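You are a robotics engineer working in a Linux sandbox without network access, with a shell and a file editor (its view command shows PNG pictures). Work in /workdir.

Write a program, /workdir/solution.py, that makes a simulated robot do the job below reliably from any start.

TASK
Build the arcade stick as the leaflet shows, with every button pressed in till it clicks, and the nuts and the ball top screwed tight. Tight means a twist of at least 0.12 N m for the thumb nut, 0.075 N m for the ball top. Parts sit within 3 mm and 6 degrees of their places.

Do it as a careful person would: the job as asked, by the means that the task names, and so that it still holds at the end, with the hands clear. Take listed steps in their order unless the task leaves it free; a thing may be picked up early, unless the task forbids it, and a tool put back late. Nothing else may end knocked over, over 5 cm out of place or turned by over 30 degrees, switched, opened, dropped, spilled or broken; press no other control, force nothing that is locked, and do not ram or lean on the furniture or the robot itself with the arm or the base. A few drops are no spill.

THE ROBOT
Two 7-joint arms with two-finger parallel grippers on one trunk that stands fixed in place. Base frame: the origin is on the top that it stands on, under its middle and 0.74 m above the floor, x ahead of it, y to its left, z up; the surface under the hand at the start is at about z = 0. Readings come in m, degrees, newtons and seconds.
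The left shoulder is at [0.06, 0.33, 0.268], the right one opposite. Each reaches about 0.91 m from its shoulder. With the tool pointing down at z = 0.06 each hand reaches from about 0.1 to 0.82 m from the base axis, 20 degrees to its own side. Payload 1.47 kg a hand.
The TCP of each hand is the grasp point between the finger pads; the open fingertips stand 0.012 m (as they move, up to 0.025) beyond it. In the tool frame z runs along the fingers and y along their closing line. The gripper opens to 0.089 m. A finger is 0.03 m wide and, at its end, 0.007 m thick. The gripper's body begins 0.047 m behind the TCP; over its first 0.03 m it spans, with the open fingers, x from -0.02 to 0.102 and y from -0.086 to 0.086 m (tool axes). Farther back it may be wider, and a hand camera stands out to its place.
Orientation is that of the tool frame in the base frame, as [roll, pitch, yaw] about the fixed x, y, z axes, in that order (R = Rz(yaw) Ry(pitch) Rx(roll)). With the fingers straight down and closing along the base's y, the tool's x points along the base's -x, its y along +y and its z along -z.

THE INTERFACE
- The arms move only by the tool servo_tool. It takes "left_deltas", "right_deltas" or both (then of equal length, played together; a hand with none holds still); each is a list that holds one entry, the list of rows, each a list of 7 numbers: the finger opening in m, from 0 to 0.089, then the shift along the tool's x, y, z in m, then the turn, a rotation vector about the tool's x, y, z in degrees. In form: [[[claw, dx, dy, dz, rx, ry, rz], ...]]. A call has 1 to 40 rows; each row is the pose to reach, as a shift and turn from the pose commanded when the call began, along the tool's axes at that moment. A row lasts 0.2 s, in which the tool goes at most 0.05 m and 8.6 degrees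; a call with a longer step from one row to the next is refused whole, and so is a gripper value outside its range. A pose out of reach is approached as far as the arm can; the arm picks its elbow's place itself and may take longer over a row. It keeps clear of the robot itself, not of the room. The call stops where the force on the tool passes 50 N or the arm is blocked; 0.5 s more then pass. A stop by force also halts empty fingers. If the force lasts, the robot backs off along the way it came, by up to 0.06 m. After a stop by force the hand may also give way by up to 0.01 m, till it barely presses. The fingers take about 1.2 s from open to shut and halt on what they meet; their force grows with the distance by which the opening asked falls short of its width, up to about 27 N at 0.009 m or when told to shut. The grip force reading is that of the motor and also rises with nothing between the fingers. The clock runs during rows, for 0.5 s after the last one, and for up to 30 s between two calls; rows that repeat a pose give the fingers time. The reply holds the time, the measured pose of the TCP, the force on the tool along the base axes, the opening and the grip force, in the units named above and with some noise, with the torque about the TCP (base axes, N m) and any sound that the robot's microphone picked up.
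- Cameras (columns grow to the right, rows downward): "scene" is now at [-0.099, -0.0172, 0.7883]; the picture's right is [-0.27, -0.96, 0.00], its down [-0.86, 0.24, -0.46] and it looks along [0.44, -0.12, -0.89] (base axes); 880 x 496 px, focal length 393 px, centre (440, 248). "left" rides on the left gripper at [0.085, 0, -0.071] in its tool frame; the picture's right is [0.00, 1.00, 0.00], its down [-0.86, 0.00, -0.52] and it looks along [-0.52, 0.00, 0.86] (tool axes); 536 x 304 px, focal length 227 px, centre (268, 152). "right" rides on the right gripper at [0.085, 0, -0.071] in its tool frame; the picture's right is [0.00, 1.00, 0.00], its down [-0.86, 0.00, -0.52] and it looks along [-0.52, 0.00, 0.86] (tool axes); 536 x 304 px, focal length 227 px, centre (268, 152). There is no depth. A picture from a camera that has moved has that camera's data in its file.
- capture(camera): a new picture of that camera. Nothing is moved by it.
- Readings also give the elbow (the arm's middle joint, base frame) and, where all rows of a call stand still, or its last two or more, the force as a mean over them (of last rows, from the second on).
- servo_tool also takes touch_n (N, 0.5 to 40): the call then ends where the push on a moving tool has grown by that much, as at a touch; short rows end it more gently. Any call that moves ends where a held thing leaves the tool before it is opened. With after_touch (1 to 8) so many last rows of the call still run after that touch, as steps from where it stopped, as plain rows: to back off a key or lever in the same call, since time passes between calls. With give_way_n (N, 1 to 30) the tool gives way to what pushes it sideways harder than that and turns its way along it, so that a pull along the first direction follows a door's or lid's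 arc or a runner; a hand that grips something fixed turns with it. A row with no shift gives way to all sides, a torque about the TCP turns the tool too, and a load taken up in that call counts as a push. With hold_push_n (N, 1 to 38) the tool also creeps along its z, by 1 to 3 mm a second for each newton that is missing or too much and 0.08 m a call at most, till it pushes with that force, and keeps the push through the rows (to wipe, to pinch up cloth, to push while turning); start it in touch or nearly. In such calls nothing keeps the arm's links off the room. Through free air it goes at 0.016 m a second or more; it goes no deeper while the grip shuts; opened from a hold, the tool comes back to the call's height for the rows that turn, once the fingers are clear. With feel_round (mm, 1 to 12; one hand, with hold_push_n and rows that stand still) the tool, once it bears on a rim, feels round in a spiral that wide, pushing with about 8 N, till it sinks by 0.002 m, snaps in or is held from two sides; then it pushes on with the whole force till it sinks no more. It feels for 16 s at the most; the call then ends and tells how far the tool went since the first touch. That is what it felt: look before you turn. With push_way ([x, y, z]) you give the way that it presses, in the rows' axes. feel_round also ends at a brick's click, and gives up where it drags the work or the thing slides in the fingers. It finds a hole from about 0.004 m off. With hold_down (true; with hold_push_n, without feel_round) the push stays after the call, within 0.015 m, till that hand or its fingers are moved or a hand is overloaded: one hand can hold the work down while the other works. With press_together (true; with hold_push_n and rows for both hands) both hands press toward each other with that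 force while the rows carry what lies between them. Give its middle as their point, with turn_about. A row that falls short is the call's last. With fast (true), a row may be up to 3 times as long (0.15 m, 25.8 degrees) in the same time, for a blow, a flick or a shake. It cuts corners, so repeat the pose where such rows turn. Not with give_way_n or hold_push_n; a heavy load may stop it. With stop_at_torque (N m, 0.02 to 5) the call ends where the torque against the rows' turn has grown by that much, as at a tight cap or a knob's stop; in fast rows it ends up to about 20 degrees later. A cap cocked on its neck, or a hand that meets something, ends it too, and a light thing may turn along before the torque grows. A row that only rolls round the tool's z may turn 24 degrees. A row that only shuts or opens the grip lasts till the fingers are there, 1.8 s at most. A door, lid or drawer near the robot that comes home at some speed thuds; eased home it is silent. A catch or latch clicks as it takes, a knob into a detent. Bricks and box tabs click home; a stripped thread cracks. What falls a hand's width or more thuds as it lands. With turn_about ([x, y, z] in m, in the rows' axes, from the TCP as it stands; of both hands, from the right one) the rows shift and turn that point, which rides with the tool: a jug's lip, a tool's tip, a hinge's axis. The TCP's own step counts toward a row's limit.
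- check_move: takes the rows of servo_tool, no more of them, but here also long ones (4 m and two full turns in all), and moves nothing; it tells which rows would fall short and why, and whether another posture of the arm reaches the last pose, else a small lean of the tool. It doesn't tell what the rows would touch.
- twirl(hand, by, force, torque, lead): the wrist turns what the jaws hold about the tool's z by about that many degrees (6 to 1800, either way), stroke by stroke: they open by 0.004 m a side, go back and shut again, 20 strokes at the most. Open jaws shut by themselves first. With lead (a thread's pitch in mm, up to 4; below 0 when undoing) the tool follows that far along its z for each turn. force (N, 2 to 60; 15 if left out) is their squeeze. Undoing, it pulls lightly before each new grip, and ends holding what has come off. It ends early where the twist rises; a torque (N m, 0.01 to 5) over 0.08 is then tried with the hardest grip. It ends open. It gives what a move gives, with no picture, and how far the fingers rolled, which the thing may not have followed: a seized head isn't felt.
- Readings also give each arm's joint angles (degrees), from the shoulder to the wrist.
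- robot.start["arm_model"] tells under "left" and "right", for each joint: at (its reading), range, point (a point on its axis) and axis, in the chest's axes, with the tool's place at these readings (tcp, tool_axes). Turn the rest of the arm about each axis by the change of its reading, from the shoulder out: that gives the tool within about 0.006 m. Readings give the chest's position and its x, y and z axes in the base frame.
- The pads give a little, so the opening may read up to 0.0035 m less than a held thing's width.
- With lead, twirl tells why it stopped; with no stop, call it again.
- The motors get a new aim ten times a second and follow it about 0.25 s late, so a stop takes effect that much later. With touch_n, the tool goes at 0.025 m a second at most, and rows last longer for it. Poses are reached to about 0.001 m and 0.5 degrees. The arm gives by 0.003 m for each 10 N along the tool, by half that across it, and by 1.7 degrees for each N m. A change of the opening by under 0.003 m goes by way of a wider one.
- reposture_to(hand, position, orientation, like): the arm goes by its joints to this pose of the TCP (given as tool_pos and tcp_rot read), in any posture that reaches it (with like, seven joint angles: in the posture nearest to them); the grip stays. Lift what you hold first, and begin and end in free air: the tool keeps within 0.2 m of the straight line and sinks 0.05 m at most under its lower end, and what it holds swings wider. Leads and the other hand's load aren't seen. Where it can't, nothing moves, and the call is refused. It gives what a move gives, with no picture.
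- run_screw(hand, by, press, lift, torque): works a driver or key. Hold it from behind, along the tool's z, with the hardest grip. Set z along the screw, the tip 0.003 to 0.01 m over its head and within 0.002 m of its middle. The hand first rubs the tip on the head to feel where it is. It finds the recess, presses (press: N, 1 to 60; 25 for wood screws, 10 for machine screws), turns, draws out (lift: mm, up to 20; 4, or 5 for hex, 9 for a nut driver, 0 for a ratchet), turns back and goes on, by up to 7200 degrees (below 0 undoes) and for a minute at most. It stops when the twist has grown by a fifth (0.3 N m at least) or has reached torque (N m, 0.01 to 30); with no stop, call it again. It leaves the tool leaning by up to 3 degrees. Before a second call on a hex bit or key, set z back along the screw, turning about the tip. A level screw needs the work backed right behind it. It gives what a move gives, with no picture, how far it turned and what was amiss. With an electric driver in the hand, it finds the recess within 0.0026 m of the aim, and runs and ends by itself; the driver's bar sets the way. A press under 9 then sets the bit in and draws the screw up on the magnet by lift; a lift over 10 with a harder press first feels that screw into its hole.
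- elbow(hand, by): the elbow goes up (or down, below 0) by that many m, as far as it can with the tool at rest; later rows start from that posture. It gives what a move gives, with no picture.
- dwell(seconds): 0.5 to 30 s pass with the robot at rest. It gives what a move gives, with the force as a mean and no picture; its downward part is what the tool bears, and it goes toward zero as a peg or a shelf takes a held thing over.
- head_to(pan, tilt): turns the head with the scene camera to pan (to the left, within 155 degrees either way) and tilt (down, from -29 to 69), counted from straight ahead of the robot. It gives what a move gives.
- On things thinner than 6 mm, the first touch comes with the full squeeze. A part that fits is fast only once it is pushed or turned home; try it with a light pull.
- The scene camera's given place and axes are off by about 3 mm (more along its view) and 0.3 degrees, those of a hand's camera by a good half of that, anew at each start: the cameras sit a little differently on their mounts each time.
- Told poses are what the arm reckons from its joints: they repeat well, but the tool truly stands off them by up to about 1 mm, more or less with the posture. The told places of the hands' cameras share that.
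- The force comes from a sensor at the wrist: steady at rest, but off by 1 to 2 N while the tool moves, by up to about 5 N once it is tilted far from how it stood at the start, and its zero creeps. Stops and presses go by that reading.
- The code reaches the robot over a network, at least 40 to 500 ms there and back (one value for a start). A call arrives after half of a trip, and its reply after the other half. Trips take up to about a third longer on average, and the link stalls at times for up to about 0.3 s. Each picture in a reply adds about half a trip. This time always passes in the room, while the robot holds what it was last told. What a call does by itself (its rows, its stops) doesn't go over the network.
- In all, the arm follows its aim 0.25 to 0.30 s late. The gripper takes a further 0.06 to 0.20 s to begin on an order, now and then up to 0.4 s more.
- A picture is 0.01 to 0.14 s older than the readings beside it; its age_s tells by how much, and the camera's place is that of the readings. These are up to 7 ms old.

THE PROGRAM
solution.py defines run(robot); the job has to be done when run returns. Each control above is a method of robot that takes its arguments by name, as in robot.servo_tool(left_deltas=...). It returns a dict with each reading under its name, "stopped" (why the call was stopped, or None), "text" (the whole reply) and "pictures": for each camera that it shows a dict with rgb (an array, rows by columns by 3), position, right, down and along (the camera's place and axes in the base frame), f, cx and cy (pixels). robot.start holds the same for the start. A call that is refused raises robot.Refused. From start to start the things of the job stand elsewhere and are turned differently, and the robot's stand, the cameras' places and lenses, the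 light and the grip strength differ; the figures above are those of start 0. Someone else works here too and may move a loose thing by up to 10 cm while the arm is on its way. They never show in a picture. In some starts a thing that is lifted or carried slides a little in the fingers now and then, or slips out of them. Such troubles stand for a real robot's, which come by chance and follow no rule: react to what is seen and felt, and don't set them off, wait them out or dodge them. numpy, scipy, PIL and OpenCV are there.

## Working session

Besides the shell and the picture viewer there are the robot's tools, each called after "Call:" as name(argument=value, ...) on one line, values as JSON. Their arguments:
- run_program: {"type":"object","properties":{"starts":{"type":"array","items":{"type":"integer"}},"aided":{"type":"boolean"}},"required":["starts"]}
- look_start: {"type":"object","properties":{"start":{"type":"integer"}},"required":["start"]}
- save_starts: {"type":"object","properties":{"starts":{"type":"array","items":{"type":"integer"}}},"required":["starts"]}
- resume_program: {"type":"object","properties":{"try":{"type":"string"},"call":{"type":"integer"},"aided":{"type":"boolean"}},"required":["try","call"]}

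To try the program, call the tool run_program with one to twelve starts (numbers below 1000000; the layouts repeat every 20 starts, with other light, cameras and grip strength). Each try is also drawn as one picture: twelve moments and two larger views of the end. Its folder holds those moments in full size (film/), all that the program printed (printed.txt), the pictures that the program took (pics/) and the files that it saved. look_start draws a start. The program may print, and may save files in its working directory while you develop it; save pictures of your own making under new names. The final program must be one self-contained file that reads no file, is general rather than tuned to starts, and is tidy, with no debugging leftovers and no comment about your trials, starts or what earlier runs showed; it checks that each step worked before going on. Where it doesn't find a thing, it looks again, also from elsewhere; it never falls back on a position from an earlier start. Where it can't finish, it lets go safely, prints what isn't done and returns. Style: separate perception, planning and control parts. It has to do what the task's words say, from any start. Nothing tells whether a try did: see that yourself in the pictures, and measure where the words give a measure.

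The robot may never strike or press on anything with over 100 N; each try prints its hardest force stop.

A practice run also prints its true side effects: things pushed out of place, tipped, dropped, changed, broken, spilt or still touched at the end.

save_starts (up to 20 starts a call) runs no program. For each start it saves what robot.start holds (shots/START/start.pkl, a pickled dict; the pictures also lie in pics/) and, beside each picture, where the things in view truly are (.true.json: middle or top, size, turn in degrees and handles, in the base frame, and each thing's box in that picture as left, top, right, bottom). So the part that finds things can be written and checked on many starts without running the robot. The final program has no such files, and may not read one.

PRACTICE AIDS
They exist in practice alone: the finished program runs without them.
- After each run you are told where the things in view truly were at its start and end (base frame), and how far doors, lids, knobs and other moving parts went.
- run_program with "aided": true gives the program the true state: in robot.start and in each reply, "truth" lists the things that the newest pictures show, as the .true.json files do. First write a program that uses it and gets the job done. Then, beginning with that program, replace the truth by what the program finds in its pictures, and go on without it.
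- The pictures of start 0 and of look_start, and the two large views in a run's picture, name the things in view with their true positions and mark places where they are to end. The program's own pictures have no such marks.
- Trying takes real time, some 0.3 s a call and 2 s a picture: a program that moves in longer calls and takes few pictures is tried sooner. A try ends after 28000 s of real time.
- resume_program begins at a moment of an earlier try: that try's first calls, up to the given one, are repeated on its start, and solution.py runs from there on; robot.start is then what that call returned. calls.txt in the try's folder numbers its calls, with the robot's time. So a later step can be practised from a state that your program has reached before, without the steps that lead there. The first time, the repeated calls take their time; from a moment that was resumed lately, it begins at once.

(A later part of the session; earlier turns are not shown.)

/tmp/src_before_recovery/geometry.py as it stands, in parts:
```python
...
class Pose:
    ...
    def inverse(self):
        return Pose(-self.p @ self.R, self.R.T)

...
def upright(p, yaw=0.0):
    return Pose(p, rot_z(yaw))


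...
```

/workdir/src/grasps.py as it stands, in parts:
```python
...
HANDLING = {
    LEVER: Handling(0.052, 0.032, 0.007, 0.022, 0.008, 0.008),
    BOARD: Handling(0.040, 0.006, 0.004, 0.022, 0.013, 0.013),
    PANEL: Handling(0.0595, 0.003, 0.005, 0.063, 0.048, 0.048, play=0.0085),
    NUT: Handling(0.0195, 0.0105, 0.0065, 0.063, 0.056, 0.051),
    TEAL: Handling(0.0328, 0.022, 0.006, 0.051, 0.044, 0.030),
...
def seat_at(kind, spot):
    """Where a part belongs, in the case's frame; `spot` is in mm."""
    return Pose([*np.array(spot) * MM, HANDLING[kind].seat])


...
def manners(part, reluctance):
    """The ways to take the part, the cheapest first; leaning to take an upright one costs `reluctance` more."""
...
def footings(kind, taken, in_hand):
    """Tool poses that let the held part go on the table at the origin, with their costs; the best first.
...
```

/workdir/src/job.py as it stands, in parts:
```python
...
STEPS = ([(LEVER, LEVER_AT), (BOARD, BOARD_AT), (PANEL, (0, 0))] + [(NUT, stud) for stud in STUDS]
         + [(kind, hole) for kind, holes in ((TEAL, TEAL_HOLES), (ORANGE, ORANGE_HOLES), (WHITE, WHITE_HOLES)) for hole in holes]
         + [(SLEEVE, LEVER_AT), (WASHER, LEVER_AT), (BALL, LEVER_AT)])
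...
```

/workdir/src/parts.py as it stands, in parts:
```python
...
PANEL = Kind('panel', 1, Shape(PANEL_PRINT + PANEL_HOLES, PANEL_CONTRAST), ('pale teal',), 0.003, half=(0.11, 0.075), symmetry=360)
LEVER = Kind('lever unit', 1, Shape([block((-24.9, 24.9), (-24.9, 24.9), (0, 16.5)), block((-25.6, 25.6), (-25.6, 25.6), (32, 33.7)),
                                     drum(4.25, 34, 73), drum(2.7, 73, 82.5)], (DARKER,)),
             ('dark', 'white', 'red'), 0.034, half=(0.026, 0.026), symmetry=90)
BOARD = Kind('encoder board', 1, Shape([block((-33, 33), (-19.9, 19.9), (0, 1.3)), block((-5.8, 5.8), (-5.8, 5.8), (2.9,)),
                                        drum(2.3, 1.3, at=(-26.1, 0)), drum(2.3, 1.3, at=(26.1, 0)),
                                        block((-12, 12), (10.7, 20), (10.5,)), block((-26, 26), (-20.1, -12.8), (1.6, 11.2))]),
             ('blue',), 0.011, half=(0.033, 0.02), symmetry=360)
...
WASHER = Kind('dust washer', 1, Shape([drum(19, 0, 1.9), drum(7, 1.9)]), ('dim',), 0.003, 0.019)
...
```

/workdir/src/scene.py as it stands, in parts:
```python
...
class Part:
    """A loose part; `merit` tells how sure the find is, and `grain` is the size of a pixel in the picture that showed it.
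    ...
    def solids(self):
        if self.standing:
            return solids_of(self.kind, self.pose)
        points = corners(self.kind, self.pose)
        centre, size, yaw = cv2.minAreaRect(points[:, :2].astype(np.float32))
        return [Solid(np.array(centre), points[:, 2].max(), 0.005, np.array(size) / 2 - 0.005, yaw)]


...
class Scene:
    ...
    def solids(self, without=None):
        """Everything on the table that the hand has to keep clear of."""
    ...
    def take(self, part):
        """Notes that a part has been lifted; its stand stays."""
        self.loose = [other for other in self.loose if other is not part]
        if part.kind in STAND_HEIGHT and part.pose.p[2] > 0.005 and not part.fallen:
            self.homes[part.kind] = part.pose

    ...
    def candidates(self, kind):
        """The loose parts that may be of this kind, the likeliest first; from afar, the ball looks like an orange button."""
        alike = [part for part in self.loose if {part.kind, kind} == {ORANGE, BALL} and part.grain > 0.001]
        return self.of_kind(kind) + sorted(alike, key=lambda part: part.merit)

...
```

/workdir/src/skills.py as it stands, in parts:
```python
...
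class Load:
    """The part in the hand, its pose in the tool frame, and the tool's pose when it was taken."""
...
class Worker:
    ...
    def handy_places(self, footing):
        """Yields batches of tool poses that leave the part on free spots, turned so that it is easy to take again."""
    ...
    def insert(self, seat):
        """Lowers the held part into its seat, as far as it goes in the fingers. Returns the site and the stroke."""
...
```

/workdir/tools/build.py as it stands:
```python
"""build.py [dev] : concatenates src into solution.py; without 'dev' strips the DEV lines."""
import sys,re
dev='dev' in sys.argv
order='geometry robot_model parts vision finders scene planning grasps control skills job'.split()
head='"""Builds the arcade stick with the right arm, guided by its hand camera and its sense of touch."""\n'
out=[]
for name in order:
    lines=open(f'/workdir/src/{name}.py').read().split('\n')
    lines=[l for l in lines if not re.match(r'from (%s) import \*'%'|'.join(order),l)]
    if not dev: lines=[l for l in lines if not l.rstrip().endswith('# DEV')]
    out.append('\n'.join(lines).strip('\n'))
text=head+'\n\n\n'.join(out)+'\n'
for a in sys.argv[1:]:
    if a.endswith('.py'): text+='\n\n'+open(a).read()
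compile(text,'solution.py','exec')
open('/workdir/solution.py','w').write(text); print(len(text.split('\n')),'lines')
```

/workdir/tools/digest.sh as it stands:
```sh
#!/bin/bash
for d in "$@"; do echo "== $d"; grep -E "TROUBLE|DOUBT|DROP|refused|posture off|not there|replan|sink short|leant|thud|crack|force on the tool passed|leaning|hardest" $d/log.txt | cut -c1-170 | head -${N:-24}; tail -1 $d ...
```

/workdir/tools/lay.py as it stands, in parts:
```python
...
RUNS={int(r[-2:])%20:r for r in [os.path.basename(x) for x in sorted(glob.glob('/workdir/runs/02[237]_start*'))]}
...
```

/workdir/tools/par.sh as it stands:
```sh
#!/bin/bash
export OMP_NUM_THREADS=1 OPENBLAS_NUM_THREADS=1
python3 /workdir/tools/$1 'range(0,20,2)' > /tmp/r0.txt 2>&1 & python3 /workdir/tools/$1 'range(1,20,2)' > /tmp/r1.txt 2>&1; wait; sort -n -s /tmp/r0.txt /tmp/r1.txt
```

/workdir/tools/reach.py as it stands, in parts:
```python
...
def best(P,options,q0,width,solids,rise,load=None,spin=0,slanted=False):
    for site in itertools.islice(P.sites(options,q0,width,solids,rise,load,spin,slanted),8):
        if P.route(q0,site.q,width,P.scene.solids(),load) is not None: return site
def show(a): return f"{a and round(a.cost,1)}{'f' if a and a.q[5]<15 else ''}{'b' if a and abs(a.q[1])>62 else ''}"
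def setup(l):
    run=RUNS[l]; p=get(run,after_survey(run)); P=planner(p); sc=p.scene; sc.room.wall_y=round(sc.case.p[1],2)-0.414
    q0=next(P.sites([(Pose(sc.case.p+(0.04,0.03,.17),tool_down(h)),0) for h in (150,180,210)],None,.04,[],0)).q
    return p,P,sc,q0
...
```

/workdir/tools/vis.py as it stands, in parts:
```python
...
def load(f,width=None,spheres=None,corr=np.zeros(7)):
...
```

```bash
cd /workdir && cat tools/lay.py && cat > tools/handy.py <<'EOF'
import sys; sys.path.insert(0,'/workdir/tools')
from reach import *
import types
def check(l):
    p,P,sc,q0=setup(l)
    W=object.__new__(Worker); W.scene=sc; W.planner=P; out=[]
    for kind,spot in STEPS:
        own=[x for x in sc.candidates(kind) if x.kind is kind]; seat=seat_at(kind,spot)
        if own:
            part=own[0]; r=[]
            ms=manners(part,3)
            a=best(P,ms[0].options,q0,ms[0].width+ms[0].play,sc.solids(part),.095)
            if (a is None or a.cost>7) and kind is not PANEL or kind in (LEVER,BOARD,WASHER) and l%5==0:
                for m in ms[1:]:
                    s=best(P,m.options,q0,m.width+m.play,sc.solids(part),.095,slanted=True)
                    if s: break
                if s:
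                    sc.take(part)
                    W.load=Load(kind,s.work.inverse()@part.pose,s.work)
                    W.arm=types.SimpleNamespace(pose=s.hover,q=s.q,width=m.width)
                    t=time.process_time()
                    plans=(W.plan(options,m.width+HANDLING[kind].play,W.PICK_RISE) for tool,_ in footings(kind,W.load.taken,W.load.in_hand) for options in W.handy_places(tool))
                    plan=next(filter(None,plans),None)
                    t=time.process_time()-t
                    if plan:
                        pose=plan[0].work@W.load.in_hand; new=Part(kind,upright(pose.p*(1,1,0),pose.yaw),2,.001)
                        mm=manners(new,20)[0]
                        nxt=best(P,mm.options,plan[0].q,mm.width+mm.play,sc.solids(),.095)
                        out.append(f"{kind.name[:6]}->{(pose.p[:2]*1000).round().astype(int).tolist()} c{plan[0].cost:.1f} next {show(nxt)} {t:.1f}s")
                    else: out.append(f"{kind.name} NOPLAN {t:.1f}s")
                else: out.append(f'{kind.name} nograsp')
            sc.take(part)
        sc.mounted.append((kind,seat))
    print(l,'; '.join(out),flush=True)
for l in eval(sys.argv[1]):
    if l in RUNS: check(l)
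EOF
time tools/par.sh handy.py
```

```text
import sys; sys.path.insert(0,'/workdir/tools')
from st import *
RUNS={int(r[-2:])%20:r for r in [os.path.basename(x) for x in sorted(glob.glob('/workdir/runs/02[237]_start*'))]}
def after_survey(run):
    S=states(run); return next(n for n in sorted(S) if len(S[n]['loose'])>8)
if __name__=='__main__':
    for l,r in sorted(RUNS.items()):
        s=states(r)[after_survey(r)]; names=[a[0] for a in s['loose']]
        off={k.name:names.count(k.name)-k.count for k in LOOSE_KINDS if names.count(k.name)!=k.count}
        near=[(a[0][:6],*(a[1][:2]*1000).round().astype(int).tolist(),int(1000*norm(a[1][:2]-ARM_FOOT.centre))) for a in s['loose'] if norm(a[1][:2]-ARM_FOOT.centre)<.14]
        print(l,round(s['room'][0],3),round(s['case'][0][1]-s['room'][0],3),[round(x[2],3) for x in s['room'][1]],off,near)
0 lever ->[440, -90] c2.0 next 1.2 5.1s; encode->[455, 210] c3.2 next 1.5 2.9s; thumb ->[140, 135] c2.4 next 0.9 1.3s; teal b->[365, -300] c2.0 next 1.0 1.5s; teal b->[365, -255] c2.4 next 1.6 1.6s; orange->[365, -285] c1.8 next 1.0 1.8s; dust w->[425, 135] c0.6 next 0.5 1.0s
1 thumb ->[305, -15] c2.2 next 1.1 1.7s; teal b->[320, -345] c1.9 next 0.8 1.8s; teal b->[350, -435] c0.9 next 1.1 1.7s; orange->[350, -435] c1.7 next 1.1 1.5s; orange->[305, -435] c2.0 next 1.1 1.6s; white ->[305, -435] c1.6 next 1.1 1.7s; white ->[320, -345] c1.2 next 0.8 1.7s
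2 thumb ->[440, -630] c0.8 next 0.5 1.6s; orange->[185, -585] c1.3 next 0.7 1.6s; white ->[170, -570] c1.1 next 0.7 1.6s; white ->[350, -210] c2.3 next 1.3 1.7s
3 thumb ->[140, -585] c1.6 next 0.9 1.7s; teal b->[170, -630] c1.8 next 1.5 1.4s; orange->[170, -570] c1.2 next 1.1 1.5s
4 encode->[410, 0] c0.4 next 0.7 3.0s; orange->[260, -540] c1.8 next 0.9 1.5s
5 lever ->[425, -135] c0.6 next 1.1 3.3s; teal b->[215, -540] c1.2 next 1.0 1.6s; orange->[230, -540] c1.8 next 1.1 1.4s; dust w->[425, -30] c0.6 next 0.5 1.1s
6 teal b->[200, -555] c1.3 next 0.9 1.6s; white ->[185, -600] c1.3 next 0.6 1.4s
7 thumb ->[320, -390] c1.8 next 0.7 1.8s; teal b->[320, -360] c1.5 next 1.1 1.7s; orange->[320, -360] c2.1 next 1.1 1.8s; orange->[320, -360] c1.1 next 0.8 1.7s; white ->[320, -345] c2.2 next 1.1 2.1s; white ->[185, 120] c2.4 next 0.8 1.9s
8 thumb ->[170, -15] c2.7 next 2.6 1.3s; thumb ->[440, -330] c2.1 next 0.5 1.8s; orange->[305, -435] c2.4 next 1.2 1.7s; white ->[305, -420] c1.2 next 1.1 1.9s; white ->[335, -435] c0.9 next 1.0 1.7s
10 lever ->[425, -240] c1.7 next 1.6 4.4s; encode->[425, -285] c1.4 next 1.0 3.7s; teal b->[170, -615] c2.0 next 1.0 2.0s; dust w->[455, -90] c1.1 next 0.5 1.5s
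11 orange->[140, -585] c1.5 next 0.7 1.7s
12 teal b->[185, 45] c1.8 next 0.9 1.7s; teal b->[425, -390] c2.1 next 1.6 2.1s; teal b->[410, -180] c2.5 next 1.3 2.3s; orange->[320, -300] c1.5 next 1.0 2.2s; white ->[320, -300] c2.5 next 1.2 2.0s
13 teal b->[275, -525] c2.1 next 0.6 1.9s; orange->[275, -525] c2.1 next 1.0 2.0s
14 thumb ->[335, -330] c1.5 next 1.0 2.1s; teal b->[320, -330] c1.0 next 0.7 1.9s; teal b->[320, -255] c1.4 next 0.8 1.7s; orange->[215, 90] c3.5 next 1.7 2.8s; white ->[320, -255] c1.6 next 0.8 1.8s
15 lever ->[215, -570] c1.8 next 0.9 4.2s; encode->[425, -225] c1.2 next 0.5 3.4s; teal b->[455, -630] c0.7 next 0.7 1.7s; orange->[290, -630] c1.9 next 1.2 1.8s; white ->[140, -585] c1.6 next 0.7 1.9s; shaft ->[200, -105] c2.1 next 0.7 2.0s
16 teal b->[455, -495] c1.6 next 1.4 2.0s; teal b->[230, -540] c1.0 next 0.7 2.2s; orange->[230, -105] c1.7 next 0.6 2.0s; orange->[245, -540] c1.0 next 0.7 2.1s; white ->[215, -540] c1.3 next 0.7 1.9s; shaft ->[275, -480] c1.0 next 0.8 1.9s
17 teal b->[425, -435] c1.6 next 1.3 1.8s; orange->[305, 0] c2.4 next 1.2 1.6s; orange->[440, -360] c2.2 next 1.3 2.1s; white ->[365, -345] c1.9 next 0.7 2.0s
18 thumb ->[245, -120] c2.1 next 0.6 1.5s; thumb ->[290, -465] c2.0 next 0.6 2.2s; teal b->[260, -540] c2.2 next 1.0 2.1s; white ->[440, -420] c1.4 next 0.6 2.0s; white ->[260, -540] c0.9 next 1.0 2.1s
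19 thumb ->[410, -255] c1.9 next 1.9 1.8s; teal b->[410, -240] c2.7 next 1.8 1.8s; teal button nograsp; orange->[320, -270] c1.2 next 1.0 1.8s; orange->[320, -255] c2.1 next 1.0 1.7s; orange->[320, -315] c2.5 next 1.1 1.9s; white ->[365, -300] c1.8 next 0.9 2.0s; ball t->[320, -315] c1.1 next 0.8 2.2s
real	3m46.045s
user	6m39.431s
sys	0m32.641s
```

```bash
cd /workdir && python3 tools/build.py dev
```

```text
2459 lines
```

Call:
run_program(starts=[91,92,93,94])

```text
start 91: the program ran to its end; ended at 1049 s after 598 calls; force stops 0; side effects: none; picture: runs/038_start91/film.png
truly, at the start (base frame, m): encoder board middle [0.453, -0.509, 0.006], turned -143.0 degrees; lever unit middle [0.4, -0.36, 0.042], turned 171.0 degrees; control panel middle [0.191, -0.126, 0.014], turned 1.0 degrees; shaft sleeve middle [0.224, -0.563, 0.019], turned 174.0 degrees; dust washer middle [0.466, -0.16, 0.011], turned 93.0 degrees; thumb nut middle [0.349, -0.203, 0.008], turned 42.0 degrees; thumb nut middle [0.332, -0.621, 0.008], turned -19.0 degrees; thumb nut middle [0.302, -0.706, 0.008], turned -99.0 degrees; thumb nut middle [0.141, -0.656, 0.008], turned -88.0 degrees; orange button middle [0.043, -0.512, 0.014], turned 10.0 degrees; orange button middle [0.391, -0.275, 0.014], turned -137.0 degrees; orange button middle [0.27, -0.551, 0.014], turned 76.0 degrees; teal button middle [0.48, -0.372, 0.014], turned -1.0 degrees; teal button middle [0.242, -0.678, 0.014], turned 121.0 degrees; teal button middle [0.145, -0.592, 0.014], turned 42.0 degrees; white button middle [0.416, -0.439, 0.014], turned -161.0 degrees
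truly, at the end (base frame, m): encoder board middle [0.296, -0.42, 0.019], turned -90.0 degrees; lever unit middle [0.26, -0.322, 0.05], turned -180.0 degrees; control panel middle [0.266, -0.379, 0.05], turned -90.0 degrees; shaft sleeve middle [0.26, -0.321, 0.061], turned -111.0 degrees; dust washer middle [0.26, -0.321, 0.052], turned 122.0 degrees; thumb nut middle [0.203, -0.477, 0.059], turned -56.0 degrees; thumb nut middle [0.329, -0.477, 0.059], turned -4.0 degrees; thumb nut middle [0.202, -0.281, 0.059], turned 178.0 degrees; thumb nut middle [0.328, -0.281, 0.059], turned -142.0 degrees; orange button middle [0.235, -0.457, 0.045], turned 85.0 degrees; orange button middle [0.23, -0.381, 0.045], turned 86.0 degrees; orange button middle [0.238, -0.419, 0.045], turned 103.0 degrees; teal button middle [0.268, -0.381, 0.045], turned -12.0 degrees; teal button middle [0.273, -0.457, 0.045], turned 148.0 degrees; teal button middle [0.276, -0.419, 0.045], turned 131.0 degrees; white button middle [0.316, -0.403, 0.045], turned -174.0 degrees
The arcade stick is built.

start 92: the program ran to its end; ended at 1318 s after 658 calls; force stops 0; side effects: none; picture: runs/038_start92/film.png
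truly, at the start (base frame, m): encoder board middle [0.402, -0.185, 0.006], turned 96.0 degrees; lever unit middle [0.398, 0.014, 0.042], turned -87.0 degrees; control panel middle [0.21, 0.146, 0.014], turned -5.0 degrees; shaft sleeve middle [0.504, -0.179, 0.019], turned 38.0 degrees; dust washer middle [0.434, 0.145, 0.011], turned 118.0 degrees; thumb nut middle [0.378, -0.418, 0.008], turned -47.0 degrees; thumb nut middle [0.408, -0.082, 0.008], turned -101.0 degrees; thumb nut middle [0.227, 0.029, 0.008], turned -33.0 degrees; thumb nut middle [0.374, -0.277, 0.008], turned 98.0 degrees; orange button middle [0.469, -0.233, 0.014], turned -142.0 degrees; orange button middle [0.204, -0.333, 0.014], turned -75.0 degrees; orange button middle [0.447, -0.323, 0.014], turned -23.0 degrees; teal button middle [0.376, -0.472, 0.014], turned -156.0 degrees; teal button middle [0.135, -0.177, 0.014], turned 104.0 degrees; white button middle [0.361, -0.359, 0.014], turned -32.0 degrees; white button middle [0.493, -0.101, 0.014], turned -87.0 degrees
truly, at the end (base frame, m): encoder board middle [0.294, -0.17, 0.019], turned -91.0 degrees; lever unit middle [0.258, -0.071, 0.05], turned -89.0 degrees; control panel middle [0.263, -0.128, 0.05], turned -90.0 degrees; shaft sleeve middle [0.258, -0.07, 0.061], turned -125.0 degrees; dust washer middle [0.257, -0.07, 0.052], turned 120.0 degrees; thumb nut middle [0.328, -0.032, 0.059], turned -143.0 degrees; thumb nut middle [0.2, -0.226, 0.059], turned -158.0 degrees; thumb nut middle [0.202, -0.03, 0.059], turned -59.0 degrees; thumb nut middle [0.326, -0.228, 0.059], turned 18.0 degrees; orange button middle [0.231, -0.206, 0.045], turned -146.0 degrees; orange button middle [0.235, -0.168, 0.045], turned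 -76.0 degrees; orange button middle [0.227, -0.13, 0.045], turned -56.0 degrees; teal button middle [0.273, -0.168, 0.045], turned -62.0 degrees; teal button middle [0.269, -0.206, 0.045], turned 125.0 degrees; teal button middle [0.265, -0.13, 0.045], turned 149.0 degrees; white button middle [0.313, -0.154, 0.045], turned -66.0 degrees
The arcade stick is built.

start 93: the program ran to its end; ended at 1360 s after 717 calls; force stops 0; side effects: none; picture: runs/038_start93/film.png
truly, at the start (base frame, m): encoder board middle [0.419, -0.263, 0.006], turned -8.0 degrees; lever unit middle [0.472, -0.003, 0.042], turned 159.0 degrees; control panel middle [0.274, -0.036, 0.014], turned 1.0 degrees; shaft sleeve middle [0.479, -0.252, 0.019], turned 148.0 degrees; dust washer middle [0.492, -0.088, 0.011], turned 98.0 degrees; thumb nut middle [0.335, -0.142, 0.008], turned 6.0 degrees; thumb nut middle [0.489, -0.392, 0.008], turned -126.0 degrees; thumb nut middle [0.301, -0.617, 0.008], turned 18.0 degrees; thumb nut middle [0.421, -0.335, 0.008], turned -8.0 degrees; orange button middle [0.099, -0.442, 0.014], turned 164.0 degrees; orange button middle [0.381, -0.598, 0.014], turned -8.0 degrees; orange button middle [0.399, -0.519, 0.014], turned -13.0 degrees; teal button middle [0.503, -0.518, 0.014], turned 59.0 degrees; teal button middle [0.106, -0.506, 0.014], turned 119.0 degrees; teal button middle [0.221, -0.459, 0.014], turned 172.0 degrees; white button middle [0.232, -0.582, 0.014], turned -110.0 degrees
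truly, at the end (base frame, m): encoder board middle [0.294, -0.323, 0.019], turned -90.0 degrees; lever unit middle [0.258, -0.224, 0.05], turned -179.0 degrees; control panel middle [0.264, -0.282, 0.05], turned -90.0 degrees; shaft sleeve middle [0.258, -0.225, 0.061], turned -48.0 degrees; dust washer middle [0.258, -0.224, 0.052], turned 83.0 degrees; thumb nut middle [0.327, -0.185, 0.059], turned -154.0 degrees; thumb nut middle [0.201, -0.184, 0.059], turned -60.0 degrees; thumb nut middle [0.326, -0.381, 0.059], turned -43.0 degrees; thumb nut middle [0.2, -0.38, 0.059], turned -59.0 degrees; orange button middle [0.228, -0.284, 0.045], turned -140.0 degrees; orange button middle [0.231, -0.36, 0.045], turned -79.0 degrees; orange button middle [0.235, -0.322, 0.045], turned -39.0 degrees; teal button middle [0.273, -0.322, 0.045], turned 152.0 degrees; teal button middle [0.266, -0.284, 0.045], turned 100.0 degrees; teal button middle [0.269, -0.36, 0.045], turned -80.0 degrees; white button middle [0.314, -0.274, 0.045], turned -40.0 degrees
trouble: the panel is not in its seat 112
The arcade stick is built.

start 94: the program ran to its end; ended at 570 s after 342 calls; force stops 0; side effects: none; picture: runs/038_start94/film.png
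truly, at the start (base frame, m): encoder board middle [0.413, -0.067, 0.006], turned 71.0 degrees; lever unit middle [0.405, 0.028, 0.042], turned -70.0 degrees; control panel middle [0.247, 0.196, 0.014], turned 0.0 degrees; shaft sleeve middle [0.299, 0.078, 0.019], turned 169.0 degrees; dust washer middle [0.496, 0.118, 0.011], turned 99.0 degrees; thumb nut middle [0.285, -0.278, 0.008], turned 75.0 degrees; thumb nut middle [0.257, -0.222, 0.008], turned 45.0 degrees; orange button middle [0.042, -0.142, 0.014], turned 134.0 degrees; orange button middle [0.511, -0.375, 0.014], turned 10.0 degrees; orange button middle [0.474, -0.207, 0.014], turned -105.0 degrees; teal button middle [0.373, -0.415, 0.014], turned 14.0 degrees; teal button middle [0.269, -0.324, 0.014], turned 8.0 degrees; teal button middle [0.153, -0.121, 0.014], turned 170.0 degrees; white button middle [0.425, -0.314, 0.014], turned 88.0 degrees; white button middle [0.478, -0.319, 0.014], turned -103.0 degrees; white button middle [0.097, -0.111, 0.014], turned -168.0 degrees
truly, at the end (base frame, m): encoder board middle [0.295, -0.12, 0.019], turned -90.0 degrees; lever unit middle [0.259, -0.022, 0.05], turned -90.0 degrees; control panel middle [0.348, 0.29, 0.032], turned 129.0 degrees; shaft sleeve middle [0.299, 0.078, 0.019], turned 169.0 degrees; dust washer middle [0.496, 0.118, 0.011], turned 99.0 degrees; thumb nut middle [0.285, -0.278, 0.008], turned 75.0 degrees; thumb nut middle [0.257, -0.222, 0.008], turned 45.0 degrees; orange button middle [0.042, -0.142, 0.014], turned 134.0 degrees; orange button middle [0.511, -0.375, 0.014], turned 10.0 degrees; orange button middle [0.474, -0.207, 0.014], turned -105.0 degrees; teal button middle [0.373, -0.415, 0.014], turned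 14.0 degrees; teal button middle [0.269, -0.324, 0.014], turned 8.0 degrees; teal button middle [0.153, -0.121, 0.014], turned 170.0 degrees; white button middle [0.425, -0.314, 0.014], turned 88.0 degrees; white button middle [0.478, -0.319, 0.014], turned -103.0 degrees; white button middle [0.097, -0.111, 0.014], turned -168.0 degrees
trouble: the arm took another posture than planned 20
trouble: the arm was stopped: stopped (right hand): the arm was blocked (forearm on something outside); the commanded pose is now the measured one 40
trouble: no panel is to be seen within reach 194
trouble: the arm was stopped: stopped (right hand): the arm was blocked (upper arm on something outside); the commanded pose is now the measured one 232
trouble: no panel is to be seen within reach 270
trouble: no panel is to be seen within reach 310
trouble: the arm took another posture than planned 342
Stopped because the arm took another posture than planned. Not done: panel, thumb nut, thumb nut, thumb nut, thumb nut, teal button, teal button, teal button, orange button, orange button, orange button, white button, white button, white button, shaft sleeve, dust washer, ball top.
```

```bash
cd /workdir && tools/digest.sh runs/038* ; head -150 runs/038_start94/log.txt | cut -c1-230
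```

```text
== runs/038_start91
   refused [  82.   -0.  -75.  151.   95.   -2. -138.] [  69.  -20.  -61.  152.  123.  -32. -138.]
 approach orange button [  43.41 -511.55    0.  ] leaning 20 3.4 0.0328 0.014
The arcade stick is built.
== runs/038_start92
   refused [ 75.  16. -54. 135. -64.  -7.  -4.] [102.  24. -89. 134. -99. -33.  33.]
 approach teal button [ 217.83 -485.64    0.  ] leaning 30 3.5 0.0328 0.014
 approach teal button [ 376.13 -470.74    0.  ] leaning 20 3.5 0.0328 0.014
 approach teal button [ 135.13 -176.8     0.  ] leaning 20 2.4 0.0328 0.014
 approach orange button [ 203.77 -332.48    0.  ] leaning 30 2.7 0.0328 0.014
 approach white button [ 139.56 -487.96    0.  ] leaning 36 4.4 0.0268 0.014
The arcade stick is built.
== runs/038_start93
TROUBLE the encoder board slipped out of the fingers 74
   DOUBT 
TROUBLE the panel is not in its seat 112
 approach teal button [ 107.91 -506.17    0.  ] leaning 20 3.9 0.0328 0.014
 approach teal button [ 221.95 -459.59    0.  ] leaning 20 2.9 0.0328 0.014
 approach orange button [  99.41 -442.49    0.  ] leaning 30 4.0 0.0328 0.014
   refused [  77.    6.  -92.  144.   57.   21. -106.] [  76.  -10.  -77.  147.   88.   -7. -119.]
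   refused [  75.   -8.  -76.  146.   92.   -5. -122.] [  75.  -26.  -61.  150.  118.  -35. -130.]
   refused [  51.    2.  -78.  140.   53.   21. -133.] [  57.  -13.  -70.  144.   86.   -7. -136.]
   refused [  58.  -13.  -71.  144.   88.   -7. -138.] [  58.  -27.  -56.  149.  118.  -35. -139.]
The arcade stick is built.
== runs/038_start94
   posture off [-18.    7.6  79.3 106.1  26.5 136.1  87.1] [ -1.  96. 120. 111.  -3. 116. 167.]
TROUBLE the arm took another posture than planned 20
     # 39 reposture_to 56.2 ['the right forearm leant on something, up to 41 N', 'stops so far: 1', 'stopped (right hand): the arm was blocked (forearm on something outsi
   posture off [-41.8  35.5  97.4  57.9  34.3  93.6 124.1] [-11.  73. 166.  53. -50.  94. 156.]
     # 40 reposture_to 57.2 ['the right forearm leant on something, up to 13 N', 'stops so far: 1'] [ 0.3 -0.4  0.8]
TROUBLE the arm was stopped: stopped (right hand): the arm was blocked (forearm on something outside); the commanded pose is now the measured one 40
   posture off [ 66.1   0.6  11.8 129.2   7.2  46.2  98.9] [ 81.   1.  -3. 129.   7.  46.  99.]
   posture off [  39.9   41.6    4.7   67.8   25.5   83.8 -117.4] [  42.   45.   -2.   63.   30.   84. -116.]
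TROUBLE the panel slipped out of the fingers 137
TROUBLE no panel is to be seen within reach 194
     # 231 reposture_to 382.6 ['the right upper arm leant on something, up to 130 N', 'hardest press of base, trunk or arm so far: 115 N', 'stops so far: 2', 'stopped (ri
   posture off [-32.   47.9 148.1 129.6 -25.8  88.6  99.6] [  8.  98. 159. 113. -74. 102.  89.]
     # 232 reposture_to 383.7 ['hardest press of base, trunk or arm so far: 115 N', 'stops so far: 2'] [ 0.   0.1 -0.3]
TROUBLE the arm was stopped: stopped (right hand): the arm was blocked (upper arm on something outside); the commanded pose is now the measured one 232
     # 233 reposture_to 385.6 ['hardest press of base, trunk or arm so far: 115 N', 'stops so far: 2'] [-0.3 -0.1 -0.5]
     # 234 reposture_to 387.2 ['hardest press of base, trunk or arm so far: 115 N', 'stops so far: 2'] [ 0.3 -0.1 -0.2]
     # 235 dwell 388.2 ['hardest press of base, trunk or arm so far: 115 N', 'stops so far: 2'] [-0.3 -0.1 -0.3]
     # 237 reposture_to 390.6 ['hardest press of base, trunk or arm so far: 115 N', 'stops so far: 2'] [-0.1  0.3 -0.5]
     # 238 dwell 391.7 ['hardest press of base, trunk or arm so far: 115 N', 'stops so far: 2'] [-0.3  0.2 -0.5]
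     # 240 reposture_to 393.9 ['hardest press of base, trunk or arm so far: 115 N', 'stops so far: 2'] [-0.1 -0.3 -0.6]
     # 241 reposture_to 395.4 ['hardest press of base, trunk or arm so far: 115 N', 'stops so far: 2'] [-0.2 -0.2 -0.5]
     # 242 dwell 396.4 ['hardest press of base, trunk or arm so far: 115 N', 'stops so far: 2'] [-0.2  0.  -0.3]
     # 244 reposture_to 399.1 ['hardest press of base, trunk or arm so far: 115 N', 'stops so far: 2'] [-0.4  0.  -0.2]
     # 245 dwell 400.2 ['hardest press of base, trunk or arm so far: 115 N', 'stops so far: 2'] [-0.3 -0.1 -0.2]
Stopped because the arm took another posture than planned. Not done: panel, thumb nut, thumb nut, thumb nut, thumb nut, teal button, teal button, teal button, orange button, orange button, orange butt
  picture 5 8.6 [ 366.3 -300.2  345.2] [-90. -37.  69. 102.  20. 120. 152.]
  picture 9 14.1 [364.6 120.  185. ] [-79. -11. 141. 120. -32.  41.  86.]
  picture 13 20.3 [ 363.9 -114.6  185.3] [ 14. -34.  30. 162. -10.  25.  52.]
  picture 16 23.1 [ 368.8 -331.   185.4] [ -0. -51.  11. 173. -18.  34.  51.]
  picture 19 27.4 [ 222.8 -349.   169.9] [-66. -29.  61. 145.  11.  96. 156.]
   posture off [-18.    7.6  79.3 106.1  26.5 136.1  87.1] [ -1.  96. 120. 111.  -3. 116. 167.]
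TROUBLE the arm took another posture than planned 20
  picture 24 34.6 [ 360.8 -281.8  344.8] [-49. -17.  56. 106.  -0. 111. 152.]
  picture 27 38.2 [363.9 120.7 185.3] [ 15.  15.  53. 118. -53.  53. 100.]
  picture 30 41.5 [ 364.  -114.1  185.4] [ 14. -34.  30. 162. -10.  26.  52.]
  picture 33 44.3 [ 369.3 -331.1  185.2] [ -0. -51.  11. 173. -18.  34.  51.]
  picture 36 48.7 [ 223.1 -348.9  169.3] [-66. -29.  61. 145.  11.  96. 157.]
     # 39 reposture_to 56.2 ['the right forearm leant on something, up to 41 N', 'stops so far: 1', 'stopped (right hand): the arm was blocked (forearm on something outside)'] [ 0.4 -0.6  0.4]
   posture off [-41.8  35.5  97.4  57.9  34.3  93.6 124.1] [-11.  73. 166.  53. -50.  94. 156.]
     # 40 reposture_to 57.2 ['the right forearm leant on something, up to 13 N', 'stops so far: 1'] [ 0.3 -0.4  0.8]
TROUBLE the arm was stopped: stopped (right hand): the arm was blocked (forearm on something outside); the commanded pose is now the measured one 40
     # 41 servo_tool 58.8 ['stops so far: 1'] [ 0.5 -0.2  0.4]
     # 42 reposture_to 61.9 ['stops so far: 1'] [-0.7  0.  -0.8]
     # 43 dwell 62.9 ['stops so far: 1'] [-0.3 -0.2 -0.6]
  picture 44 62.9 [ 361.3 -280.8  345.7] [-56. -20.  61. 106.   2. 111. 149.]
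     # 45 reposture_to 66.4 ['stops so far: 1'] [ 0.1 -0.1 -0.5]
     # 46 dwell 67.5 ['stops so far: 1'] [ 0.  -0.1 -0.3]
  picture 47 67.5 [364.1 121.  185.3] [ 16.  15.  52. 118. -53.  53. 100.]
     # 48 reposture_to 70.5 ['stops so far: 1'] [-0.5 -0.1 -0.2]
     # 49 dwell 71.6 ['stops so far: 1'] [-0.2  0.1 -0.2]
  picture 50 71.6 [ 364.2 -113.8  185.6] [ 14. -34.  31. 162. -10.  25.  52.]
     # 51 reposture_to 73.4 ['stops so far: 1'] [-0.5  0.4 -0.4]
     # 52 dwell 74.5 ['stops so far: 1'] [-0.1  0.  -0.1]
  picture 53 74.5 [ 368.8 -330.5  185.9] [ -0. -51.  11. 173. -18.  34.  51.]
     # 54 reposture_to 78.0 ['stops so far: 1'] [-0.2 -0.3 -0.3]
     # 55 dwell 79.0 ['stops so far: 1'] [-0.1 -0.5 -0.3]
  picture 56 79.0 [ 223.3 -348.5  170. ] [-67. -29.  61. 145.  11.  96. 157.]
     # 57 reposture_to 86.6 ['stops so far: 1'] [ 0.3  0.  -0.3]
     # 58 dwell 87.6 ['stops so far: 1'] [ 0.1  0.1 -0.4]
  picture 59 87.6 [ 176.4 -113.2  185.1] [  24.  -25.   18.  147.   26.   83. -151.]
     # 60 reposture_to 90.4 ['stops so far: 1'] [-0.1 -0.2 -0.4]
     # 61 dwell 91.5 ['stops so far: 1'] [ 0.3  0.  -0.3]
  picture 62 91.5 [176.1 120.3 185.3] [  51.   12.   12.  112.   26.   73. -128.]
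     # 63 reposture_to 95.2 ['stops so far: 1'] [-0.3  0.3 -0.4]
     # 64 servo_tool 97.2 ['stops so far: 1'] [-0.5  0.1 -0.7]
     # 65 dwell 98.3 ['stops so far: 1'] [-0.5  0.  -0.5]
  picture 66 98.3 [278.6 221.7 142. ] [  54.   29.   18.   93.  -10.   59. -155.]
     # 67 servo_tool 100.4 ['stops so far: 1'] [ 0.   0.1 -0.5]
     # 68 dwell 101.5 ['stops so far: 1'] [ 0.  -0.1 -0.3]
  picture 69 101.5 [278.7 221.9 142.5] [ 69.  28.  -0.  93.   0.  59. -52.]
     # 70 servo_tool 103.8 ['stops so far: 1'] [-0.4 -0.2 -0.3]
     # 71 dwell 104.9 ['stops so far: 1'] [-0.4 -0.1 -0.4]
  picture 72 104.9 [278.6 221.7 142.4] [ 83.  30. -18.  93.  10.  60.  52.]
     # 73 servo_tool 107.0 ['stops so far: 1'] [-0.1  0.1 -0.6]
calibration [ 0.22 -0.68 -2.92  0.09 -0.03 -0.02 -0.17] [247.48 196.54  12.  ] -0.5345534970858264 0.9119667195037254 0.9056761268781303
room -0.49433991644934544 [[-0.3055000000000161, 0.4679999999999678, 0.5325000000000004]] case [265.45 -80.19   0.  ] -89.9039502420094
   lever unit 1 [(405, 28, np.float64(1.0))]
   encoder board 1 [(413, -66, np.float64(1.05))]
   thumb nut 4 [(285, -278, np.float64(1.05)), (218, -435, np.float64(1.02)), (272, -390, np.float64(1.01)), (258, -221, np.float64(0.96))]
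   teal button 3 [(373, -414, np.float64(1.09)), (269, -324, np.float64(1.06)), (153, -121, np.float64(1.01))]
   orange button 3 [(511, -375, np.float64(1.16)), (474, -206, np.float64(1.0)), (43, -142, np.float64(1.01))]
   white button 3 [(479, -319, np.float64(1.01)), (425, -313, np.float64(1.01)), (97, -111, np.float64(0.97))]
   shaft sleeve 1 [(299, 77, np.float64(1.09))]
   dust washer 1 [(496, 119, np.float64(0.93))]
   ball top 1 [(399, -172, np.float64(0.99))]
STEP lever unit [-58  -6] 73 107.0
     # 74 reposture_to 119.5 ['stops so far: 1'] [-0.2  0.1 -0.3]
     # 75 servo_tool 121.7 ['stops so far: 1'] [-0.1  0.  -0.3]
 approach lever unit [405.27  28.39   0.  ]  0 0.7 0.052 0.014
     # 76 dwell 122.8 ['stops so far: 1'] [-0.2 -0.1 -0.2]
  picture 77 122.8 [405.3  28.2 141.9] [ 47.  11.  -1. 118.   0.  51. -64.]
   seen [406.08  28.85   0.  ] 0.0 1.04 
     # 78 servo_tool 125.9 ['stops so far: 1'] [ 0.1  0.3 -0.3]
     # 79 servo_tool 127.9 ['stops so far: 1'] [-0.2  0.2 -0.3]
     # 80 servo_tool 129.3 ['stops so far: 1'] [-0.6  0.   0.1]
   grip 0.052 [-0.38 -0.75 -0.07]
     # 81 servo_tool 130.8 ['stops so far: 1'] [-0.2  0.5 -2.2]
 hover lever unit 2.8 0.0
     # 82 reposture_to 133.0 ['stops so far: 1'] [ 0.1  0.  -2. ]
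     # 83 dwell 134.0 ['stops so far: 1'] [ 0.1  0.  -2.1]
  picture 84 134.0 [258.7 -22.5 177.2] [ -9. -35.  61. 141.  34.  63. -61.]
      held0 [ 0.34 -0.07  0.  ] 0.78 slid [ 0.33 -0.02  0.06] 0.77
   held [-0.07  0.34  0.  ] [259.65 -22.08 130.3 ] -0.0 lean 0.1 0.78 0.77 
   case [265.47 -79.43] -89.87 0.73 0.59
     # 85 servo_tool 136.2 ['stops so far: 1'] [ 0.   0.1 -1.8]
     # 86 servo_tool 138.5 ['stops so far: 1', 'stopped in row 7 touch'] [-0.2 -0.1 -0.5]
   left -0.1 [ 0.61 -0.23] 
     # 87 servo_tool 139.6 ['stops so far: 1'] [ 0.1  0.  -0.2]
     # 88 servo_tool 140.6 ['stops so far: 1'] [ 0.   0.5 -0.1]
     # 89 dwell 141.6 ['stops so far: 1'] [0.1 0.3 0. ]
  picture 90 141.6 [258.7 -22.   94.7] [-18. -24.  76. 147.  34.  44. -58.]
   case [265.3  -78.96] -89.97 0.67 0.6
   sits lever unit [-0.05 -1.5 ] 0.64 1.0 colour 0.22
   sits lever unit [-0.05 -1.5 ] 0.64 1.0 colour 0.22
     # 91 servo_tool 143.2 ['stops so far: 1'] [-0.4 -0.1 -0.2]
STEP encoder board [40 30] 91 143.2
     # 92 reposture_to 144.8 ['stops so far: 1'] [ 0.1  0.2 -0.2]
     # 93 servo_tool 145.9 ['stops so far: 1'] [-0.2  0.  -0.3]
 approach encoder board [413.17 -66.49   0.  ]  0 1.7 0.04 0.014
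     # 94 dwell 146.9 ['stops so far: 1'] [-0.3  0.2 -0.5]
  picture 95 146.9 [413.2 -66.4 120.1] [ 15.   4.  22. 132.  -2.  44. -34.]
   seen [413.57 -66.71   0.  ] -0.2 1.06 
     # 96 servo_tool 149.3 ['stops so far: 1'] [-0.2  0.1  0. ]
     # 97 servo_tool 151.3 ['stops so far: 1'] [ 0.   0.1 -0.1]
     # 98 servo_tool 152.8 ['stops so far: 1'] [ 0.  -0.2  0.3]
   grip 0.04 [ 0.23 -0.69  0.51]
     # 99 servo_tool 154.2 ['stops so far: 1'] [ 0.2  0.2 -0.1]
 hover encoder board 7.1 0.0
     # 100 reposture_to 158.1 ['stops so far: 1'] [ 0.   0.4 -0.5]
     # 101 dwell 159.1 ['stops so far: 1'] [-0.2  0.4 -0.6]
  picture 102 159.1 [ 295.1 -118.8  156.3] [ 21. -27.  21. 153.  12.  52. 122.]
      held0 [-0.22  0.35  0.  ] 0.72 slid [-0.21  0.44 -0.13] 0.73
   held [-0.35  0.22  0.  ] [ 295.37 -119.03  130.3 ] -89.9 lean 0.1 0.72 0.79 
   case [265.56 -79.94] -90.03 0.64 0.7
     # 103 servo_tool 161.3 ['stops so far: 1'] [-0.2  0.3 -0.4]
     # 104 servo_tool 163.3 ['stops so far: 1', 'stopped in row 5 touch'] [0.1 0.1 0.2]
   left -0.2 [0.13 0.33] 
     # 105 servo_tool 164.3 ['stops so far: 1'] [ 0.1  0.2 -0.6]
     # 106 servo_tool 165.3 ['stops so far: 1'] [-0.1  0.1 -0.7]
     # 107 dwell 166.4 ['stops so far: 1'] [ 0.   0.3 -0.8]
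  picture 108 166.4 [ 294.6 -119.8   79. ] [ 19. -15.  25. 159.  11.  35. 124.]
   case [265.45 -79.42] -90.04 0.48 0.63
   sits encoder board [0.18 0.25] 0.67 1.0 colour 0.42
   sits encoder board [0.18 0.25] 0.67 1.0 colour 0.42
     # 109 servo_tool 168.0 ['stops so far: 1'] [-0.1  0.  -0.5]
STEP panel (0, 0) 109 168.0
     # 110 reposture_to 170.4 ['stops so far: 1'] [-0.1  0.  -0.4]
     # 111 servo_tool 171.8 ['stops so far: 1'] [-0.3 -0.3 -0.4]
 approach panel [247.48 196.54  12.  ]  36 6.9 0.0595 0.0085
     # 112 dwell 172.8 ['stops so far: 1'] [-0.3  0.  -0.6]
  picture 113 172.8 [243.9 205.2 129.8] [62. 41. -3. 77. 30. 87. 44.]
   seen [247.59 196.37  12.  ] -0.0 1.38 
     # 114 servo_tool 174.9 ['stops so far: 1'] [ 0.  -0.3 -0.2]
     # 115 servo_tool 176.7 ['stops so far: 1'] [ 0.2  0.  -0.3]
     # 116 servo_tool 178.1 ['stops so far: 1'] [0.2 0.9 0.6]
   grip 0.0595 [ 0.78 -0.27  0.13]
     # 117 servo_tool 179.6 ['stops so far: 1'] [ 0.   0.  -2.4]
     # 118 reposture_to 181.8 ['stops so far: 1'] [ 0.5  0.2 -1.8]
     # 119 dwell 182.8 ['stops so far: 1'] [ 0.1 -0.1 -1.7]
  picture 120 182.8 [383.4 -77.3 153.5] [ 22. -10.   3. 146.  54.  45.  68.]
   case [265.45 -79.42] -90.04 0.0 0.12
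     # 121 reposture_to 185.5 ['stops so far: 1'] [-0.1  0.1 -2.4]
   posture off [ 66.1   0.6  11.8 129.2   7.2  46.2  98.9] [ 81.   1.  -3. 129.   7.  46.  99.]
     # 122 reposture_to 187.2 ['stops so far: 1'] [ 0.1 -0.1 -2.4]
     # 123 dwell 188.2 ['stops so far: 1'] [-0.1 -0.2 -2.6]
  picture 124 188.2 [229.4 141.8 178.9] [ 98.   7. -17. 122. -37.  53. 104.]
     # 125 reposture_to 191.0 ['stops so far: 1'] [-0.1  0.2 -2.4]
     # 126 dwell 192.1 ['stops so far: 1'] [ 0.   0.4 -2.3]
  picture 127 192.1 [217.4 189.8 182.2] [ 81.  10.  -5. 116. -14.  44.  56.]
     # 128 reposture_to 194.1 ['stops so far: 1'] [-0.2  0.3 -2.5]
     # 129 reposture_to 195.8 ['stops so far: 1'] [ 0.1  0.5 -1.9]
     # 130 dwell 196.9 ['stops so far: 1'] [ 0.5  0.4 -1.6]
  picture 131 196.9 [383.7 -75.7 153.1] [ 21.  -9.   4. 146.  54.  45.  68.]
   case [265.38 -78.4 ] -89.9 0.0 0.12
     # 132 reposture_to 199.9 ['stops so far: 1'] [ 0.3  0.  -2.3]
```

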